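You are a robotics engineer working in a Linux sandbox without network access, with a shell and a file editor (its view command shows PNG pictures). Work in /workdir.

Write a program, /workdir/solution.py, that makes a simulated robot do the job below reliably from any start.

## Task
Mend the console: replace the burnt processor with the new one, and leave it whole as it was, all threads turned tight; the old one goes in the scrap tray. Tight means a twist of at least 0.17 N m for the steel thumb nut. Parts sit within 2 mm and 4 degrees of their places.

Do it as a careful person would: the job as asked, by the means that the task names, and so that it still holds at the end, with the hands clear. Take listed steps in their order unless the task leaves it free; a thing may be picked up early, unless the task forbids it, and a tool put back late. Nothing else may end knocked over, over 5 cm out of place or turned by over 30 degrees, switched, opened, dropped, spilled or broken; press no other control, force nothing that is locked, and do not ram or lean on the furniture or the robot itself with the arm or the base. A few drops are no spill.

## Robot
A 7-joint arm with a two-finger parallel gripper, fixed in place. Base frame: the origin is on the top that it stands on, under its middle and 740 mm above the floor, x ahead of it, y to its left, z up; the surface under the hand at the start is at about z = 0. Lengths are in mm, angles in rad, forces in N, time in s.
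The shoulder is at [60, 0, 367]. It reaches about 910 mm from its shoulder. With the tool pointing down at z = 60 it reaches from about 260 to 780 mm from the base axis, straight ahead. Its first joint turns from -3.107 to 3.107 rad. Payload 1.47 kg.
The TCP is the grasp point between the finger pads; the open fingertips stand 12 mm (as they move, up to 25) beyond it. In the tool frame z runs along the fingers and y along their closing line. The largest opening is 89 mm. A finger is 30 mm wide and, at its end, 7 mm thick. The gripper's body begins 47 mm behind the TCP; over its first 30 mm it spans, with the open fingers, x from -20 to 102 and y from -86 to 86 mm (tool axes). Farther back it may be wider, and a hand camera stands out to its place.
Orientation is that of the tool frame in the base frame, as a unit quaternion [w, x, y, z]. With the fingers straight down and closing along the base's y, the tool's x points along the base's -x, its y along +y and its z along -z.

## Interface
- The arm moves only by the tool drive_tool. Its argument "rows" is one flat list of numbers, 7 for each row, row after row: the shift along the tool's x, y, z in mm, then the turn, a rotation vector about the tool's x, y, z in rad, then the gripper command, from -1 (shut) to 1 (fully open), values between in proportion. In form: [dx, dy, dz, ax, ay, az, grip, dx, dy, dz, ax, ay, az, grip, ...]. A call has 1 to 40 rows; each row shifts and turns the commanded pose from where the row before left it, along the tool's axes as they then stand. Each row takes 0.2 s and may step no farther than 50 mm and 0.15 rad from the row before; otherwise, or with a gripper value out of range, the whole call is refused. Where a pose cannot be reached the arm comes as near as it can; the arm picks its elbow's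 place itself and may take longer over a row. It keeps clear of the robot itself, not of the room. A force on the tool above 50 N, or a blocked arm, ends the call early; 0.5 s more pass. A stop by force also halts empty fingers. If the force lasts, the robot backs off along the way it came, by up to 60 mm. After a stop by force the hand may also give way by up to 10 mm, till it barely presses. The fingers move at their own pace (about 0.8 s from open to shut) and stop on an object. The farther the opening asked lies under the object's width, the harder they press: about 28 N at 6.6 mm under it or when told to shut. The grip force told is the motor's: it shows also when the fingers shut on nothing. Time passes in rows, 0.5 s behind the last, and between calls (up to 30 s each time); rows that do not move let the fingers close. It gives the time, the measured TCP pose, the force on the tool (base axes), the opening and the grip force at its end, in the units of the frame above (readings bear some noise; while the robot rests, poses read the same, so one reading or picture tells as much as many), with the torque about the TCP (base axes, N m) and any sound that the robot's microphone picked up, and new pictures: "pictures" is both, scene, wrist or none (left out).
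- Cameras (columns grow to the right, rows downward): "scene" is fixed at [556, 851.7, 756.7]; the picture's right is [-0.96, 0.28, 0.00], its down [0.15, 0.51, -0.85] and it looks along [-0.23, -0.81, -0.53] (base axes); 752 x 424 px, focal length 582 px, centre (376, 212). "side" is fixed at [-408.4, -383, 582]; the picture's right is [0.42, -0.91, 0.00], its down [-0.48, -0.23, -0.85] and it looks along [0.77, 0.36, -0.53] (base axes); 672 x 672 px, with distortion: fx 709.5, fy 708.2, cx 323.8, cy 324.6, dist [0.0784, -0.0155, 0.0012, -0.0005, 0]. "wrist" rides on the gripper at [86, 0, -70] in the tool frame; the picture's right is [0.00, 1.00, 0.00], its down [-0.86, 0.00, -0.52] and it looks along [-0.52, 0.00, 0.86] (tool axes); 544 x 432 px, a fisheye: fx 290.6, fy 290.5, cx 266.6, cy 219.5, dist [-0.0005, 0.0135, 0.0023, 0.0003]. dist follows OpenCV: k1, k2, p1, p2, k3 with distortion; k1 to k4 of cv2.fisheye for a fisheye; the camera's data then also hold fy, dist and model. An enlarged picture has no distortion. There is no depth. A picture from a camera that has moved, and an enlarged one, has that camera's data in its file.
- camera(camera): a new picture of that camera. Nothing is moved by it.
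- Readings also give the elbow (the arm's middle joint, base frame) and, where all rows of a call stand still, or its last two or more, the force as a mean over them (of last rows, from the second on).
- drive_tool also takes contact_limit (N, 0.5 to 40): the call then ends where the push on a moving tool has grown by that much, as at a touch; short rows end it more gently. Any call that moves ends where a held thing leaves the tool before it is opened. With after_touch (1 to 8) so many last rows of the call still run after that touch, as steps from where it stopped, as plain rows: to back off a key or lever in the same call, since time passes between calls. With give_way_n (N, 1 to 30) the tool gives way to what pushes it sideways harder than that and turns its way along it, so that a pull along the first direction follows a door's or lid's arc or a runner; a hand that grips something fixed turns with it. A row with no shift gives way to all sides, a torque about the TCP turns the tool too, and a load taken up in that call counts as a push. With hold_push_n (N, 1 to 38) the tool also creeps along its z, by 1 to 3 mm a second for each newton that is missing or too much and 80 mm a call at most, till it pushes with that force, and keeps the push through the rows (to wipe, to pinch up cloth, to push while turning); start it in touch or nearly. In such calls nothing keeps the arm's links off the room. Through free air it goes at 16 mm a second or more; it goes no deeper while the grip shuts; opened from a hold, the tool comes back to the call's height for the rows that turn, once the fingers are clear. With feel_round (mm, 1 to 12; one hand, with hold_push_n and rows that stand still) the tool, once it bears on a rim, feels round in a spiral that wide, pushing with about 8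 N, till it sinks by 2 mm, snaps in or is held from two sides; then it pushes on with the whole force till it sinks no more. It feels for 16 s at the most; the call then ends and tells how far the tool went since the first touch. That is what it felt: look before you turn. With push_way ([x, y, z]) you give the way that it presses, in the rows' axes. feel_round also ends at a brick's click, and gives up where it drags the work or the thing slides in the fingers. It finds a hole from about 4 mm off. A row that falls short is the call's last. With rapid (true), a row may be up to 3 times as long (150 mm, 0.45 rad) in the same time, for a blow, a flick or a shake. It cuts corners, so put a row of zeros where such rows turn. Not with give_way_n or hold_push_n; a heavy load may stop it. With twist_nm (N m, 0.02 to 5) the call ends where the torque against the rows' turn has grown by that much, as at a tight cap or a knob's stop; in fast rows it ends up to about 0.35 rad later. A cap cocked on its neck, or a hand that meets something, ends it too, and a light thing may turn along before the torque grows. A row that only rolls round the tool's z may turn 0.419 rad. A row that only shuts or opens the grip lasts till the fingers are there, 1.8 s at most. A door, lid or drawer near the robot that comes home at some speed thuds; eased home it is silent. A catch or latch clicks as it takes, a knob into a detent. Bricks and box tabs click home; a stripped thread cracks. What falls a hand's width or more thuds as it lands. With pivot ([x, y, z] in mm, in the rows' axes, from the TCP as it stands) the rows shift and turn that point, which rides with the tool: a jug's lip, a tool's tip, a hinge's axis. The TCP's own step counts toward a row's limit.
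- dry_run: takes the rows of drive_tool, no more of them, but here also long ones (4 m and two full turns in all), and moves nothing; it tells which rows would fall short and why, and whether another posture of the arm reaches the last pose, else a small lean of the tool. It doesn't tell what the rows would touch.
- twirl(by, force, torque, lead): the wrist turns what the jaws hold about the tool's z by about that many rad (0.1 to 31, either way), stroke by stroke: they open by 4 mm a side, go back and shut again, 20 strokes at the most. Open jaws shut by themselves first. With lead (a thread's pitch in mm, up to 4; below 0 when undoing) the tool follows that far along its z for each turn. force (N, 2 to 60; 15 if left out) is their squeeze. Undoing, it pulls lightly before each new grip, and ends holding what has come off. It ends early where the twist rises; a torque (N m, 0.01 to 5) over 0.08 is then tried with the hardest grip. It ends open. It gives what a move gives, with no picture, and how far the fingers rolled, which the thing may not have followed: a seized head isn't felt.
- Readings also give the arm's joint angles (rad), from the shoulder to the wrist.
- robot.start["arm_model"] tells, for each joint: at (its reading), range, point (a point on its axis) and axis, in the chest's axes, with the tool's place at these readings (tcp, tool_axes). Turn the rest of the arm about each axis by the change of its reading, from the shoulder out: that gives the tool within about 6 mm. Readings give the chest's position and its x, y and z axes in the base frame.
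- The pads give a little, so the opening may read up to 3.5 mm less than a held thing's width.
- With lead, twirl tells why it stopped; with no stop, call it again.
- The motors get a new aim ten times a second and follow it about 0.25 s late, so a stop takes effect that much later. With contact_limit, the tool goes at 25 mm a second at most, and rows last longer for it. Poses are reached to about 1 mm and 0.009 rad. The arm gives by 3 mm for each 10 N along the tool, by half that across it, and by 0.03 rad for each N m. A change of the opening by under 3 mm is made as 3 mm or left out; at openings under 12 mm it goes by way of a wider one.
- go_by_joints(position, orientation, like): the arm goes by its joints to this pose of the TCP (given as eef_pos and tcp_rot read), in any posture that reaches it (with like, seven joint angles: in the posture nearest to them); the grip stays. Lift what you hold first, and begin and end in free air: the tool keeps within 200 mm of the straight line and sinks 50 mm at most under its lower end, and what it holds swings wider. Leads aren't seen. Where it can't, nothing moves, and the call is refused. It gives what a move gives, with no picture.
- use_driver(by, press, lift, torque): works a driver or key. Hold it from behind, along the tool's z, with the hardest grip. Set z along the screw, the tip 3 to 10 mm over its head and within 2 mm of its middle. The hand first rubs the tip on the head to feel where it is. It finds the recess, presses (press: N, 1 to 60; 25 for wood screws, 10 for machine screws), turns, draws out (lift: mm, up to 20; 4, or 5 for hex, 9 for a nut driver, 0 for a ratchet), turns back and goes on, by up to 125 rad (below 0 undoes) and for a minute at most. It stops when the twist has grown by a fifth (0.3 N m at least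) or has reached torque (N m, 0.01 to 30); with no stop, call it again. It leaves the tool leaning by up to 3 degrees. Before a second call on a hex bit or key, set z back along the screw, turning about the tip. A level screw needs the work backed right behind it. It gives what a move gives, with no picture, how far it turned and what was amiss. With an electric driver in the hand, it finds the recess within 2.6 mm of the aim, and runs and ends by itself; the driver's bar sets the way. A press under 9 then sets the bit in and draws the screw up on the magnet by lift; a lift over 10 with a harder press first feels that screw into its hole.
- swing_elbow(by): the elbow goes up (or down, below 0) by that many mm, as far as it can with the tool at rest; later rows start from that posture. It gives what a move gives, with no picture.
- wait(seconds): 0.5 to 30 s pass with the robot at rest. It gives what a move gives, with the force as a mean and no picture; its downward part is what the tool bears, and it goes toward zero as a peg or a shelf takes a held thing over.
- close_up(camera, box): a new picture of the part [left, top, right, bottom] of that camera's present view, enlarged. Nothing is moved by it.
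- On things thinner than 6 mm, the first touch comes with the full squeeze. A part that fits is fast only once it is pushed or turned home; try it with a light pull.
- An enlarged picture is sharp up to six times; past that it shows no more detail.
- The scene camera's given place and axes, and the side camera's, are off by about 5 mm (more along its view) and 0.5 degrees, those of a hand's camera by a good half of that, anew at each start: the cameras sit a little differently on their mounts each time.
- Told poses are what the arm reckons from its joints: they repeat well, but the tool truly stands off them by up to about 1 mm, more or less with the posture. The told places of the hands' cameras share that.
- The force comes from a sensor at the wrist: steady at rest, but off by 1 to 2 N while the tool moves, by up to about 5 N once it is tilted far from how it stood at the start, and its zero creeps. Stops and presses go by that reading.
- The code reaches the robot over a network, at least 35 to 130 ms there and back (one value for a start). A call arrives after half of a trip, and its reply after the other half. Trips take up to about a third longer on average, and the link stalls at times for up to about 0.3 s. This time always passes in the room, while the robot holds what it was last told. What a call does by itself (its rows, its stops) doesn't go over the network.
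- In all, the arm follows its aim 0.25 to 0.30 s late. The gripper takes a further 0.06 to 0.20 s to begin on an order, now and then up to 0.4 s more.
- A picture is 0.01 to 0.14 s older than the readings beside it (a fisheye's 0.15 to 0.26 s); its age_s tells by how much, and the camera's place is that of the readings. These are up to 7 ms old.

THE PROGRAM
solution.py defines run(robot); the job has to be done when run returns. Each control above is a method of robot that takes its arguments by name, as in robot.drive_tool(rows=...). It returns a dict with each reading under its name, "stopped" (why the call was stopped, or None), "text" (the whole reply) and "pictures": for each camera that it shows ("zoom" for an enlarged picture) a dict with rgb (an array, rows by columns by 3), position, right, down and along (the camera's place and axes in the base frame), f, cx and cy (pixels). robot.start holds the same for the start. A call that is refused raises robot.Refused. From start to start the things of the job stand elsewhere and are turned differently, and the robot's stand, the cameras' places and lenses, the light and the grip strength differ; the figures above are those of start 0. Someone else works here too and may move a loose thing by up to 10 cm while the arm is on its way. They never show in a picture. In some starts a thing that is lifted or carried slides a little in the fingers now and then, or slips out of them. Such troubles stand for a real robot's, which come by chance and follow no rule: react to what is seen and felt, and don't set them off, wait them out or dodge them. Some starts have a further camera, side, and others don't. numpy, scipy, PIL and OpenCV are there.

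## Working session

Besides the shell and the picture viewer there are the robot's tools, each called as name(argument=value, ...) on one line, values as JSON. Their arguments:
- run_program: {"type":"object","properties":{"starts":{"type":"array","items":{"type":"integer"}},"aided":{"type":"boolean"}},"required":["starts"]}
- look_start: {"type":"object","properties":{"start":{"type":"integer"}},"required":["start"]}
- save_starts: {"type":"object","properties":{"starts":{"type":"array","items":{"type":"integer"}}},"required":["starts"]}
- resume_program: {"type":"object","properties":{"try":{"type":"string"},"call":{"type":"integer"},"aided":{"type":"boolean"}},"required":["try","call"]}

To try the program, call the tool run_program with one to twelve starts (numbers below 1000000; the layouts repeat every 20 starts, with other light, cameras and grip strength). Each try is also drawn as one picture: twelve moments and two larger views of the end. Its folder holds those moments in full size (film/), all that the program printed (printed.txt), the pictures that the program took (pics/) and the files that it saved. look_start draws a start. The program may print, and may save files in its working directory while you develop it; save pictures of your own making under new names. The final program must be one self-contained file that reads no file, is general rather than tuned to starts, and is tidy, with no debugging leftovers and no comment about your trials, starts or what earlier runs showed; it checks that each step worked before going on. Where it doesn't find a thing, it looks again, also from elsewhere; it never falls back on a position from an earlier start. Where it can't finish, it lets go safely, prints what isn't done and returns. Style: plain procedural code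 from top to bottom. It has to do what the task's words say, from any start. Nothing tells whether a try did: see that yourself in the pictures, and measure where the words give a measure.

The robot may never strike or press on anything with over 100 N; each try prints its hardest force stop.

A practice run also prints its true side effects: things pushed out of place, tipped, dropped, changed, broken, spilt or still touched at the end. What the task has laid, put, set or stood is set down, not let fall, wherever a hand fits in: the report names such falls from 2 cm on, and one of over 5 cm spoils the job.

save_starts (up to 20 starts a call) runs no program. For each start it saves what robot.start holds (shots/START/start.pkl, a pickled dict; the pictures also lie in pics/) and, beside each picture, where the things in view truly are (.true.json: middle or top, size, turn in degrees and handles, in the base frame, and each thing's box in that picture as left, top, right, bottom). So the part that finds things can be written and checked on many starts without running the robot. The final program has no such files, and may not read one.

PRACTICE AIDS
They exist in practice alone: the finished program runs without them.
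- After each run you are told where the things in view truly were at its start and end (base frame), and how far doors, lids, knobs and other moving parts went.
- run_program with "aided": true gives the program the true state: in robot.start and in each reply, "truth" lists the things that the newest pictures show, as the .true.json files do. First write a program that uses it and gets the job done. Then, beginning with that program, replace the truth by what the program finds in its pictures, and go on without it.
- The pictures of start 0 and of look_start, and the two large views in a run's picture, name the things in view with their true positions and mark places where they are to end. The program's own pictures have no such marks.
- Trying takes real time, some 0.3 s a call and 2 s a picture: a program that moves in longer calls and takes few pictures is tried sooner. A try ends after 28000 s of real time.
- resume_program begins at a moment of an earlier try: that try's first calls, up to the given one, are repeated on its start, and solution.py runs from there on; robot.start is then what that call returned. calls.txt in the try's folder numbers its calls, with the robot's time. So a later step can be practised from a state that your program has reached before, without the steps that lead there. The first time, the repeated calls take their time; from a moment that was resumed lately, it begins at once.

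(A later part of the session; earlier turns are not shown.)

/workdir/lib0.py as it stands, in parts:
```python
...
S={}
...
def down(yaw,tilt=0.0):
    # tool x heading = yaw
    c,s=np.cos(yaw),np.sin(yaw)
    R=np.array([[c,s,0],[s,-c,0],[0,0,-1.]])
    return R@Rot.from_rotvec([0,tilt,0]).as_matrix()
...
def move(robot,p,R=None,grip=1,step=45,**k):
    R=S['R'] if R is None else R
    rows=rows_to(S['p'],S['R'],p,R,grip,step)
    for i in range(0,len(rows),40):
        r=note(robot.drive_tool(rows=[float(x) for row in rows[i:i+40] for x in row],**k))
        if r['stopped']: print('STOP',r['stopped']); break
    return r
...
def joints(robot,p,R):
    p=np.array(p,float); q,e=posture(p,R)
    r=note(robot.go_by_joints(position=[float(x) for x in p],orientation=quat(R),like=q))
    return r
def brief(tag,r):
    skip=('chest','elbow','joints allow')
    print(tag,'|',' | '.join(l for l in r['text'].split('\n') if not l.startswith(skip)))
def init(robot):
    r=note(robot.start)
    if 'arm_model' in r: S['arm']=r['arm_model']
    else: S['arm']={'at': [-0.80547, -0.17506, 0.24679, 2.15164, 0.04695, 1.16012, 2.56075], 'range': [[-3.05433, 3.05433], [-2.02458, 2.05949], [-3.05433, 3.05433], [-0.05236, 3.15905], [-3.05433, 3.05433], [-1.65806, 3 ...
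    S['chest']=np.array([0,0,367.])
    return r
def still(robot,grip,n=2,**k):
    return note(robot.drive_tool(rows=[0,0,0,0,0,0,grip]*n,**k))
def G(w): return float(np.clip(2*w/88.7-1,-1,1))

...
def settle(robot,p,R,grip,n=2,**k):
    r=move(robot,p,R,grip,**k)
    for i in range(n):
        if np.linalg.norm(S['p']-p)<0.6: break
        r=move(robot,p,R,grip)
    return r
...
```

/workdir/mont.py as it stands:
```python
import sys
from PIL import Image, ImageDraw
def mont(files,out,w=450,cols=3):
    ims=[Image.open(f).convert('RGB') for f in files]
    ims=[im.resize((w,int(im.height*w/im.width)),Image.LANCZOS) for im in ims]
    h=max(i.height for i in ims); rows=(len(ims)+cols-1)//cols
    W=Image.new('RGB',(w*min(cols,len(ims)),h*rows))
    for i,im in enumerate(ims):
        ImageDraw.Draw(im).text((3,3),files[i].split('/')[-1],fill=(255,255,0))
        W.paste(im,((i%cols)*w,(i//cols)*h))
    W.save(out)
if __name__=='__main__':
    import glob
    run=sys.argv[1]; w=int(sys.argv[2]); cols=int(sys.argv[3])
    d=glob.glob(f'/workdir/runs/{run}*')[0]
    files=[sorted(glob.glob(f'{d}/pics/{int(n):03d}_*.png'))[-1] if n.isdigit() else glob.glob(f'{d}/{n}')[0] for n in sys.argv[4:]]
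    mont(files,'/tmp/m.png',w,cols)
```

run_program(starts=[0], aided=true)

```text
start 0: the program ran to its end; ended at 425 s after 55 calls; force stops 0; side effects: none; picture: runs/004_start0/film.png
truly, at the start (base frame, mm): new processor middle [380.0, 86.0, 15.0], turned -135.0 degrees; heat sink middle [321.0, -137.0, 47.0], turned -135.0 degrees; cooling fan middle [321.0, -137.0, 62.0], turned -135.0 degrees; steel thumb nut middle [361.0, -98.0, 76.0], turned -135.0 degrees; steel thumb nut middle [281.0, -177.0, 76.0], turned -135.0 degrees; scrap tray top [137.0, -309.0, 4.0], turned 47.0 degrees; leaflet middle [489.0, -317.0, 133.0], turned -133.0 degrees; open console middle [331.0, -147.0, 42.0], turned -135.0 degrees
truly, at the end (base frame, mm): new processor middle [380.0, 86.0, 15.0], turned -135.0 degrees; heat sink middle [320.0, -137.0, 48.0], turned -135.0 degrees; cooling fan middle [320.0, -138.0, 62.0], turned -135.0 degrees; steel thumb nut middle [292.0, 74.0, 7.0], turned -141.0 degrees; steel thumb nut middle [306.0, 118.0, 7.0], turned -150.0 degrees; scrap tray top [137.0, -309.0, 4.0], turned 47.0 degrees; open console middle [330.0, -148.0, 42.0], turned -135.0 degrees; leaflet middle [489.0, -317.0, 133.0], turned -133.0 degrees; scrap tray middle [137.0, -309.0, 11.0], turned -133.0 degrees; memory card middle [97.0, -424.0, 37.0], turned -135.0 degrees; red plug middle [614.0, 94.0, 6.0], turned 45.0 degrees; red patch lead middle [549.0, 183.0, 3.0]; sound card middle [65.0, -456.0, 37.0], turned -135.0 degrees; red plug middle [639.0, 118.0, 6.0], turned 45.0 degrees
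-147.0, 42.0], 'size': [230.0, 156.0, 83.0], 'yaw': -135.0, 'tilt': 0, 'foot_top_z': [0.0, 83.0]}]
twirl | time: 363.6 | eef_pos: [280.0, -177.0, 101.4] | tcp_rot: [0.007, 0.54, 0.842, 0.006] | ft_force: [-0.1, 0.0, 0.2] | mean force: [0.0, 0.13, -0.15] | ft_torque: [-0.01, -0.03, -0.03] | grip_width: 37.6 | grasp_force: 0.1 | joint angles: [-0.276, -0.024, -0.41, 2.922, 0.017, 0.229, -2.705] | fingers rolled: -15.708 | strokes: 6
[{'name': 'steel thumb nut', 'centre': [292.0, 74.0, 7.0], 'size': [25.0, 25.0, 13.0], 'yaw': -141.0, 'tilt': 0, 'foot_top_z': [0.0, 13.0]}, {'name': 'steel thumb nut', 'centre': [281.0, -177.0, 80.0], 'size': [25.0, 25.0, 13.0], 'yaw': 113.0, 'tilt': 0, 'foot_top_z': [73.0, 86.0]}] [{'name': 'open console', 'centre': [330.0, -148.0, 42.0], 'size': [230.0, 156.0, 83.0], 'yaw': -135.0, 'tilt': 0, 'foot_top_z': [0.0, 83.0]}]
twirl | time: 408.3 | eef_pos: [280.5, -177.6, 107.3] | tcp_rot: [0.004, 0.538, 0.843, 0.004] | ft_force: [-0.2, 0.1, -0.4] | ft_torque: [-0.03, -0.04, -0.03] | grip_width: 24.8 | grasp_force: 27.8 | joint angles: [-0.251, -0.054, -0.449, 2.915, -0.051, 0.271, -2.656] | fingers rolled: -9.425 | strokes: 4 | stopped: it has come off its thread and is still held
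[{'name': 'steel thumb nut', 'centre': [292.0, 74.0, 7.0], 'size': [25.0, 25.0, 13.0], 'yaw': -141.0, 'tilt': 0, 'foot_top_z': [0.0, 13.0]}, {'name': 'steel thumb nut', 'centre': [281.0, -177.0, 86.0], 'size': [25.0, 25.0, 13.0], 'yaw': -68.0, 'tilt': 1, 'foot_top_z': [79.0, 93.0]}] [{'name': 'open console', 'centre': [330.0, -148.0, 42.0], 'size': [230.0, 156.0, 83.0], 'yaw': -135.0, 'tilt': 0, 'foot_top_z': [0.0, 83.0]}]
STOP stopped in row 6: the force on the tool changed by as much as was asked; the commanded pose now lies on the row's line, as far along as the tool got
touch | time: 418.9 | eef_pos: [305.6, 118.0, 29.0] | tcp_rot: [0.0, 0.924, 0.383, 0.0] | ft_force: [-0.2, 0.0, -0.4] | ft_torque: [-0.02, -0.04, -0.02] | grip_width: 24.0 | grasp_force: 27.7 | joint angles: [0.428, 0.365, -0.134, 2.845, -0.621, -0.082, 0.136] | stopped in row 6: the force on the tool changed by as much as was asked; the commanded pose now lies on the row's line, as far along as the tool got
[{'name': 'steel thumb nut', 'centre': [292.0, 74.0, 7.0], 'size': [25.0, 25.0, 13.0], 'yaw': -141.0, 'tilt': 0, 'foot_top_z': [0.0, 13.0]}, {'name': 'steel thumb nut', 'centre': [306.0, 118.0, 7.0], 'size': [25.0, 25.0, 13.0], 'yaw': -150.0, 'tilt': 0, 'foot_top_z': [0.0, 13.0]}]
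```

```bash
cd /workdir; d=$(ls -d runs/* | tail -1); cut -c1-520 $d/printed.txt | sed 's/joint angles[^|]*|//'; ls $d/pics | grep png | tr '\n' ' '; tail -2 $d/calls.txt
```

```text
creep [-0.14, -0.21, -0.21, -0.21, 1.13, 1.06, 1.06, 1.06, 1.06, 1.06, 2.4, 2.33, 2.33, 2.33, 2.33]
mv | time: 23.6 | eef_pos: [361.0, -97.8, 97.7] | tcp_rot: [0.001, 0.923, 0.384, 0.0] | ft_force: [-0.1, -0.1, 0.2] | ft_torque: [0.01, -0.02, 0.0] | grip_width: 40.0 | grasp_force: 0.0 | joint angles: [-0.34, 0.08, 0.023, 2.796, -0.009, 0.264, -1.096]
twirl | time: 85.4 | eef_pos: [361.1, -98.0, 99.5] | tcp_rot: [-0.004, 0.386, 0.923, -0.004] | ft_force: [0.0, 0.3, 0.0] | mean force: [0.04, 0.2, -0.14] | ft_torque: [-0.06, 0.01, 0.0] | grip_width: 37.6 | grasp_force: 0.0 |  fingers rolled: -14.137 | strokes: 6
[{'name': 'steel thumb nut', 'centre': [360.0, -98.0, 78.0], 'size': [25.0, 25.0, 13.0], 'yaw': -46.0, 'tilt': 0, 'foot_top_z': [72.0, 85.0]}, {'name': 'steel thumb nut', 'centre': [281.0, -177.0, 76.0], 'size': [25.0, 25.0, 13.0], 'yaw': -135.0, 'tilt': 0, 'foot_top_z': [70.0, 83.0]}] [{'name': 'open console', 'centre': [331.0, -147.0, 42.0], 'size': [230.0, 156.0, 83.0], 'yaw': -135.0, 'tilt': 0, 'foot_top_z': [0.0, 83.0]}]
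twirl | time: 160.6 | eef_pos: [360.7, -98.2, 101.6] | tcp_rot: [0.0, 0.39, 0.921, -0.003] | ft_force: [0.4, 0.1, 0.1] | mean force: [0.22, 0.12, 0.09] | ft_torque: [-0.02, 0.05, -0.01] | grip_width: 37.6 | grasp_force: 0.0 |  fingers rolled: -15.708 | strokes: 6
[{'name': 'steel thumb nut', 'centre': [360.0, -98.0, 80.0], 'size': [25.0, 25.0, 13.0], 'yaw': 130.0, 'tilt': 0, 'foot_top_z': [74.0, 87.0]}, {'name': 'steel thumb nut', 'centre': [281.0, -177.0, 76.0], 'size': [25.0, 25.0, 13.0], 'yaw': -135.0, 'tilt': 0, 'foot_top_z': [70.0, 83.0]}] [{'name': 'open console', 'centre': [331.0, -147.0, 42.0], 'size': [230.0, 156.0, 83.0], 'yaw': -135.0, 'tilt': 0, 'foot_top_z': [0.0, 83.0]}]
twirl | time: 205.6 | eef_pos: [360.4, -97.9, 107.5] | tcp_rot: [0.002, 0.388, 0.921, -0.001] | ft_force: [0.4, 0.1, -0.4] | ft_torque: [-0.02, 0.04, -0.01] | grip_width: 24.8 | grasp_force: 28.1 |  fingers rolled: -9.425 | strokes: 4 | stopped: it has come off its thread and is still held
[{'name': 'steel thumb nut', 'centre': [360.0, -98.0, 86.0], 'size': [25.0, 25.0, 13.0], 'yaw': -51.0, 'tilt': 0, 'foot_top_z': [80.0, 93.0]}, {'name': 'steel thumb nut', 'centre': [281.0, -177.0, 76.0], 'size': [25.0, 25.0, 13.0], 'yaw': -135.0, 'tilt': 0, 'foot_top_z': [70.0, 83.0]}] [{'name': 'open console', 'centre': [331.0, -147.0, 42.0], 'size': [230.0, 156.0, 83.0], 'yaw': -135.0, 'tilt': 0, 'foot_top_z': [0.0, 83.0]}]
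STOP stopped in row 7: the force on the tool changed by as much as was asked; the commanded pose now lies on the row's line, as far along as the tool got
touch | time: 217.0 | eef_pos: [293.0, 74.2, 27.3] | tcp_rot: [0.005, 0.924, 0.383, 0.0] | ft_force: [-0.6, -0.2, 4.4] | ft_torque: [-0.08, 0.06, -0.01] | grip_width: 24.8 | grasp_force: 27.9 |  stopped in row 7: the force on the tool changed by as much as was asked; the commanded pose now lies on the row's line, as far along as the tool got
[{'name': 'steel thumb nut', 'centre': [292.0, 74.0, 7.0], 'size': [25.0, 25.0, 13.0], 'yaw': -141.0, 'tilt': 0, 'foot_top_z': [0.0, 13.0]}, {'name': 'steel thumb nut', 'centre': [281.0, -177.0, 76.0], 'size': [25.0, 25.0, 13.0], 'yaw': -135.0, 'tilt': 0, 'foot_top_z': [70.0, 83.0]}]
mv | time: 227.8 | eef_pos: [281.7, -177.4, 97.6] | tcp_rot: [0.0, 0.924, 0.383, 0.001] | ft_force: [0.1, -0.4, 0.0] | ft_torque: [0.04, 0.01, -0.02] | grip_width: 39.6 | grasp_force: 0.1 | joint angles: [-0.627, 0.003, -0.047, 2.906, 0.009, 0.23, -1.468]
twirl | time: 289.9 | eef_pos: [280.5, -177.4, 99.8] | tcp_rot: [0.005, 0.539, 0.842, 0.001] | ft_force: [0.2, 0.2, -0.1] | mean force: [0.05, 0.03, -0.3] | ft_torque: [-0.04, 0.03, -0.03] | grip_width: 37.6 | grasp_force: 0.1 |  fingers rolled: -13.788 | strokes: 5
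[{'name': 'steel thumb nut', 'centre': [292.0, 74.0, 7.0], 'size': [25.0, 25.0, 13.0], 'yaw': -141.0, 'tilt': 0, 'foot_top_z': [0.0, 13.0]}, {'name': 'steel thumb nut', 'centre': [281.0, -177.0, 78.0], 'size': [25.0, 25.0, 13.0], 'yaw': -65.0, 'tilt': 0, 'foot_top_z': [72.0, 85.0]}] [{'name': 'open console', 'centre': [330.0, -147.0, 42.0], 'size': [230.0, 156.0, 83.0], 'yaw': -135.0, 'tilt': 0, 'foot_top_z': [0.0, 83.0]}]
twirl | time: 363.6 | eef_pos: [280.0, -177.0, 101.4] | tcp_rot: [0.007, 0.54, 0.842, 0.006] | ft_force: [-0.1, 0.0, 0.2] | mean force: [0.0, 0.13, -0.15] | ft_torque: [-0.01, -0.03, -0.03] | grip_width: 37.6 | grasp_force: 0.1 |  fingers rolled: -15.708 | strokes: 6
[{'name': 'steel thumb nut', 'centre': [292.0, 74.0, 7.0], 'size': [25.0, 25.0, 13.0], 'yaw': -141.0, 'tilt': 0, 'foot_top_z': [0.0, 13.0]}, {'name': 'steel thumb nut', 'centre': [281.0, -177.0, 80.0], 'size': [25.0, 25.0, 13.0], 'yaw': 113.0, 'tilt': 0, 'foot_top_z': [73.0, 86.0]}] [{'name': 'open console', 'centre': [330.0, -148.0, 42.0], 'size': [230.0, 156.0, 83.0], 'yaw': -135.0, 'tilt': 0, 'foot_top_z': [0.0, 83.0]}]
twirl | time: 408.3 | eef_pos: [280.5, -177.6, 107.3] | tcp_rot: [0.004, 0.538, 0.843, 0.004] | ft_force: [-0.2, 0.1, -0.4] | ft_torque: [-0.03, -0.04, -0.03] | grip_width: 24.8 | grasp_force: 27.8 |  fingers rolled: -9.425 | strokes: 4 | stopped: it has come off its thread and is still held
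[{'name': 'steel thumb nut', 'centre': [292.0, 74.0, 7.0], 'size': [25.0, 25.0, 13.0], 'yaw': -141.0, 'tilt': 0, 'foot_top_z': [0.0, 13.0]}, {'name': 'steel thumb nut', 'centre': [281.0, -177.0, 86.0], 'size': [25.0, 25.0, 13.0], 'yaw': -68.0, 'tilt': 1, 'foot_top_z': [79.0, 93.0]}] [{'name': 'open console', 'centre': [330.0, -148.0, 42.0], 'size': [230.0, 156.0, 83.0], 'yaw': -135.0, 'tilt': 0, 'foot_top_z': [0.0, 83.0]}]
STOP stopped in row 6: the force on the tool changed by as much as was asked; the commanded pose now lies on the row's line, as far along as the tool got
touch | time: 418.9 | eef_pos: [305.6, 118.0, 29.0] | tcp_rot: [0.0, 0.924, 0.383, 0.0] | ft_force: [-0.2, 0.0, -0.4] | ft_torque: [-0.02, -0.04, -0.02] | grip_width: 24.0 | grasp_force: 27.7 |  stopped in row 6: the force on the tool changed by as much as was asked; the commanded pose now lies on the row's line, as far along as the tool got
[{'name': 'steel thumb nut', 'centre': [292.0, 74.0, 7.0], 'size': [25.0, 25.0, 13.0], 'yaw': -141.0, 'tilt': 0, 'foot_top_z': [0.0, 13.0]}, {'name': 'steel thumb nut', 'centre': [306.0, 118.0, 7.0], 'size': [25.0, 25.0, 13.0], 'yaw': -150.0, 'tilt': 0, 'foot_top_z': [0.0, 13.0]}]
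000_scene.png 000_side.png 000_wrist.png 033_zoom.png 034_zoom.png 042_zoom.png 043_wrist.png 056_zoom.png 057_zoom.png 064_zoom.png 065_wrist.png 066_scene.png 066_wrist.png 54 422.4 s drive_tool
55 425.0 s drive_tool
```

```bash
cd /workdir; python3 mont.py 004 450 3 33 34 42 56 57 64
cat lib0.py > solution.py; cat >> solution.py <<'E'
def tr(r,*names):
    print([(t['name'],t['centre'],t['yaw'],t['tilt']) for t in r['truth'] if t['name'] in names])
def zs(robot,P,half):
    pic={'position': np.array([-408.4, -383. ,  582. ]), 'right': np.array([ 0.4238, -0.9058,  0.    ]), 'down': np.array([-0.4836, -0.2262, -0.8456]), 'along': np.array([ 0.7659,  0.3583, -0.5339]), 'f': 709.5, 'cx': 323.8, 'cy': 324.6}
    d=np.array(P)-pic['position']; z=d@pic['along']; u=pic['cx']+pic['f']*(d@pic['right'])/z; v=pic['cy']+pic['f']*(d@pic['down'])/z
    h=half*pic['f']/z
    return robot.close_up(camera='side',box=[int(u-h),int(v-h),int(u+h),int(v+h)])
def run(robot):
    r=init(robot)
    R=down(np.radians(45))
    c=np.array([320.4,-137.7]); u=np.array([1,1])/2**.5; v=np.array([-1,1])/2**.5
    W=lambda b=[122,60,422,360]: robot.close_up(camera='wrist',box=b)
    joints(robot,[*c,150],R)
    W()
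    for name,z,w,park in [('cooling fan',80.5,50,c+u*210+v*30),('heat sink',60,52,c+u*220-v*40)]:
        settle(robot,[*c,150],R,G(68))
        brief('at',settle(robot,[*c,z],R,G(68),step=15))
        zs(robot,[*c,60],80)
        brief('shut',still(robot,-1,1))
        W([92,60,452,420])
        for i in range(4):
            brief('lift',move(robot,S['p']+[0,0,4 if i<2 else 28],R,-1,step=4))
        zs(robot,[*c,80],80)
        W([92,60,452,420])
        move(robot,[*c,160],R,-1)
        move(robot,[*park,160],R,-1)
        move(robot,[*park,45],R,-1)
        W([92,60,452,420])
        brief('touch',move(robot,[*park,15],R,-1,step=3,contact_limit=4))
        still(robot,G(68),1)
        r=move(robot,[*park,150],R,G(68),step=25,pictures='wrist'); tr(r,name)
        W()
        zs(robot,[*park,20],80)
        move(robot,[*c,150],R,G(68))
        W()
        zs(robot,[*c,50],80)
    r=move(robot,[*c,100],R,G(60),pictures='wrist'); tr(r,'burnt processor','open console')
    W([190,80,350,240])
    zs(robot,[*c,24],40)
E
```

```text
(no output)
```

View /tmp/m.png

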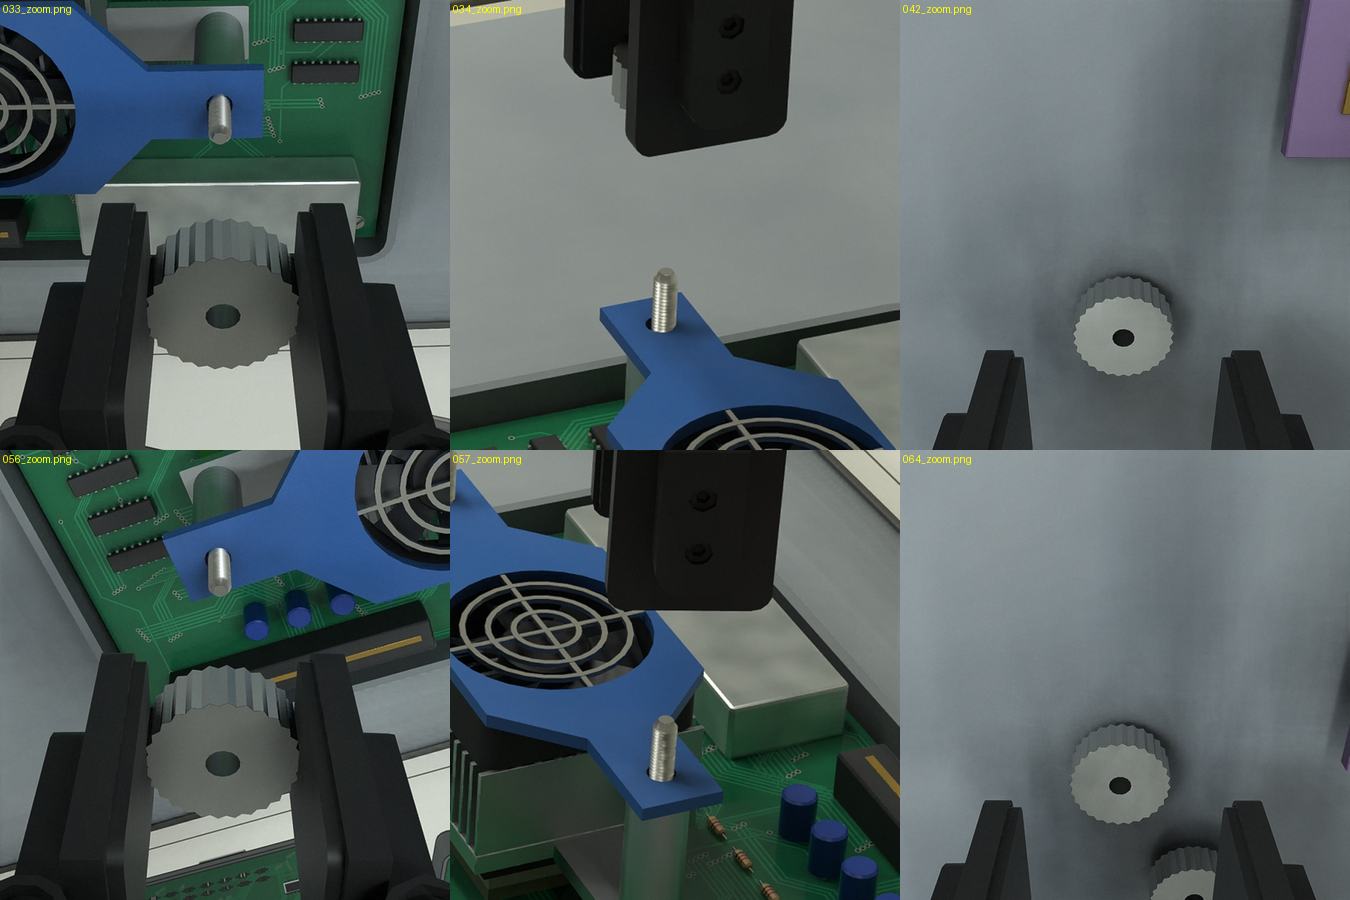

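resume_program(try="004_start0", call=55, aided=true)

```text
start 0: the program ran to its end; ended at 479 s after 57 calls; force stops 0; side effects: none; picture: runs/005_start0/film.png
truly, at the start (base frame, mm): new processor middle [380.0, 86.0, 15.0], turned -135.0 degrees; heat sink middle [321.0, -137.0, 47.0], turned -135.0 degrees; cooling fan middle [321.0, -137.0, 62.0], turned -135.0 degrees; steel thumb nut middle [361.0, -98.0, 76.0], turned -135.0 degrees; steel thumb nut middle [281.0, -177.0, 76.0], turned -135.0 degrees; scrap tray top [137.0, -309.0, 4.0], turned 47.0 degrees; leaflet middle [489.0, -317.0, 133.0], turned -133.0 degrees; open console middle [331.0, -147.0, 42.0], turned -135.0 degrees
truly, at the end (base frame, mm): new processor middle [380.0, 86.0, 15.0], turned -135.0 degrees; heat sink middle [505.0, -9.0, 19.0], turned -135.0 degrees; cooling fan middle [447.0, 32.0, 8.0], turned -135.0 degrees; steel thumb nut middle [292.0, 74.0, 7.0], turned -141.0 degrees; steel thumb nut middle [306.0, 118.0, 7.0], turned -150.0 degrees; burnt processor middle [320.0, -137.0, 25.0], turned -135.0 degrees; scrap tray top [137.0, -309.0, 4.0], turned 47.0 degrees; open console middle [330.0, -147.0, 42.0], turned -135.0 degrees; leaflet middle [489.0, -317.0, 133.0], turned -133.0 degrees; scrap tray middle [137.0, -309.0, 11.0], turned -133.0 degrees; memory card middle [97.0, -424.0, 37.0], turned -135.0 degrees; red plug middle [614.0, 94.0, 6.0], turned 45.0 degrees; red patch lead middle [549.0, 183.0, 3.0]; sound card middle [65.0, -456.0, 37.0], turned -135.0 degrees; red plug middle [639.0, 118.0, 6.0], turned 45.0 degrees
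ged by as much as was asked; the commanded pose now lies on the row's line, as far along as the tool got
[('cooling fan', [447.0, 32.0, 8.0], -135.0, 0)]
at | time: 457.1 | eef_pos: [319.7, -138.0, 59.6] | tcp_rot: [-0.003, 0.923, 0.385, 0.001] | ft_force: [-0.1, -0.1, -0.1] | ft_torque: [-0.02, -0.02, -0.02] | grip_width: 68.0 | grasp_force: 0.1 | joint angles: [-0.506, 0.218, 0.019, 2.845, 0.023, 0.082, -1.3]
shut | time: 459.1 | eef_pos: [319.7, -138.0, 59.6] | tcp_rot: [-0.003, 0.923, 0.385, 0.001] | ft_force: [0.0, -0.3, -0.3] | mean force: [-0.21, -0.03, -0.08] | ft_torque: [-0.01, -0.02, -0.01] | grip_width: 52.0 | grasp_force: 28.2 | joint angles: [-0.508, 0.218, 0.019, 2.845, 0.023, 0.082, -1.302]
lift | time: 460.0 | eef_pos: [319.5, -137.9, 62.9] | tcp_rot: [0.001, 0.925, 0.381, -0.002] | ft_force: [-0.1, -0.1, -1.1] | ft_torque: [-0.01, -0.03, -0.02] | grip_width: 52.0 | grasp_force: 27.5 | joint angles: [-0.469, 0.199, -0.016, 2.85, 0.003, 0.094, -1.269]
lift | time: 461.1 | eef_pos: [320.4, -138.1, 68.0] | tcp_rot: [0.001, 0.925, 0.381, -0.002] | ft_force: [-0.6, 0.2, -1.5] | ft_torque: [-0.05, -0.07, -0.01] | grip_width: 52.0 | grasp_force: 27.5 | joint angles: [-0.468, 0.176, -0.016, 2.852, 0.002, 0.115, -1.267]
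lift | time: 463.1 | eef_pos: [319.5, -137.8, 95.7] | tcp_rot: [-0.003, 0.923, 0.385, 0.002] | ft_force: [-0.3, 0.1, -1.2] | ft_torque: [-0.06, -0.06, -0.03] | grip_width: 52.0 | grasp_force: 27.7 | joint angles: [-0.494, 0.037, 0.007, 2.869, 0.024, 0.237, -1.3]
lift | time: 465.1 | eef_pos: [319.4, -137.6, 123.4] | tcp_rot: [0.001, 0.925, 0.381, -0.002] | ft_force: [-0.1, 0.0, -1.3] | ft_torque: [-0.03, -0.02, -0.03] | grip_width: 52.0 | grasp_force: 27.5 | joint angles: [-0.497, -0.094, 0.01, 2.876, -0.005, 0.36, -1.264]
STOP stopped in row 7: the force on the tool changed by as much as was asked; the commanded pose now lies on the row's line, as far along as the tool got
touch | time: 472.9 | eef_pos: [505.0, -9.4, 30.7] | tcp_rot: [0.0, 0.924, 0.383, -0.001] | ft_force: [-0.2, 0.0, -0.5] | ft_torque: [0.03, -0.11, -0.02] | grip_width: 52.0 | grasp_force: 28.1 | joint angles: [-0.168, 0.572, 0.117, 2.293, -0.225, 0.288, -0.641] | stopped in row 7: the force on the tool changed by as much as was asked; the commanded pose now lies on the row's line, as far along as the tool got
[('heat sink', [505.0, -9.0, 19.0], -135.0, 0)]
[('burnt processor', [320.0, -137.0, 25.0], -135.0, 0), ('open console', [330.0, -147.0, 42.0], -135.0, 0)]
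```

```bash
cd /workdir; ls runs/005_start0/pics | grep png | tr '\n' ' '; grep -v STOP runs/005_start0/printed.txt | head -7| sed 's/joint angles.*//' | cut -c1-260; python3 - <<'E'
import glob,mont
f=sorted(glob.glob('runs/005_start0/pics/*zoom.png'))
print(len(f))
mont.mont(f[:9],'/tmp/m.png',500,3); mont.mont(f[9:18],'/tmp/m2.png',500,3); mont.mont(f[18:],'/tmp/m3.png',600,3)
E
```

```text
067_scene.png 067_wrist.png 069_zoom.png 075_zoom.png 077_zoom.png 082_zoom.png 083_zoom.png 087_zoom.png 091_wrist.png 092_zoom.png 093_zoom.png 095_zoom.png 096_zoom.png 102_zoom.png 104_zoom.png 109_zoom.png 110_zoom.png 114_zoom.png 118_wrist.png 119_zoom.png 120_zoom.png 122_zoom.png 123_zoom.png 124_wrist.png 125_zoom.png 126_zoom.png at | time: 432.6 | eef_pos: [320.7, -137.6, 80.4] | tcp_rot: [-0.002, 0.924, 0.383, -0.001] | ft_force: [-0.5, -0.3, -0.2] | ft_torque: [0.02, -0.08, -0.02] | grip_width: 67.2 | grasp_force: 0.1 | 
shut | time: 434.7 | eef_pos: [319.9, -137.3, 80.7] | tcp_rot: [0.0, 0.924, 0.382, 0.002] | ft_force: [-0.5, 0.0, -0.2] | mean force: [-0.27, 0.04, -0.07] | ft_torque: [-0.01, -0.1, -0.02] | grip_width: 50.0 | grasp_force: 27.5 | 
lift | time: 435.6 | eef_pos: [319.9, -137.2, 84.3] | tcp_rot: [0.001, 0.924, 0.383, -0.004] | ft_force: [-0.1, 0.1, -0.8] | ft_torque: [-0.03, -0.03, -0.02] | grip_width: 50.0 | grasp_force: 27.3 | 
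lift | time: 436.4 | eef_pos: [320.4, -137.3, 88.6] | tcp_rot: [0.0, 0.924, 0.382, 0.002] | ft_force: [-0.3, 0.1, -0.7] | ft_torque: [-0.04, -0.07, -0.02] | grip_width: 50.0 | grasp_force: 27.8 | 
lift | time: 438.4 | eef_pos: [319.9, -137.3, 116.9] | tcp_rot: [0.0, 0.924, 0.383, 0.002] | ft_force: [-0.4, 0.1, -0.7] | ft_torque: [-0.03, -0.07, -0.02] | grip_width: 50.0 | grasp_force: 28.3 | 
lift | time: 440.5 | eef_pos: [320.0, -137.4, 145.1] | tcp_rot: [-0.002, 0.924, 0.383, -0.001] | ft_force: [-0.1, 0.4, -0.7] | ft_torque: [-0.08, -0.03, -0.03] | grip_width: 50.0 | grasp_force: 27.6 | 
touch | time: 447.0 | eef_pos: [447.4, 32.1, 25.9] | tcp_rot: [-0.002, 0.925, 0.381, 0.002] | ft_force: [-0.2, 0.0, -0.2] | ft_torque: [-0.04, -0.05, -0.02] | grip_width: 50.0 | grasp_force: 27.7 | 
21
```

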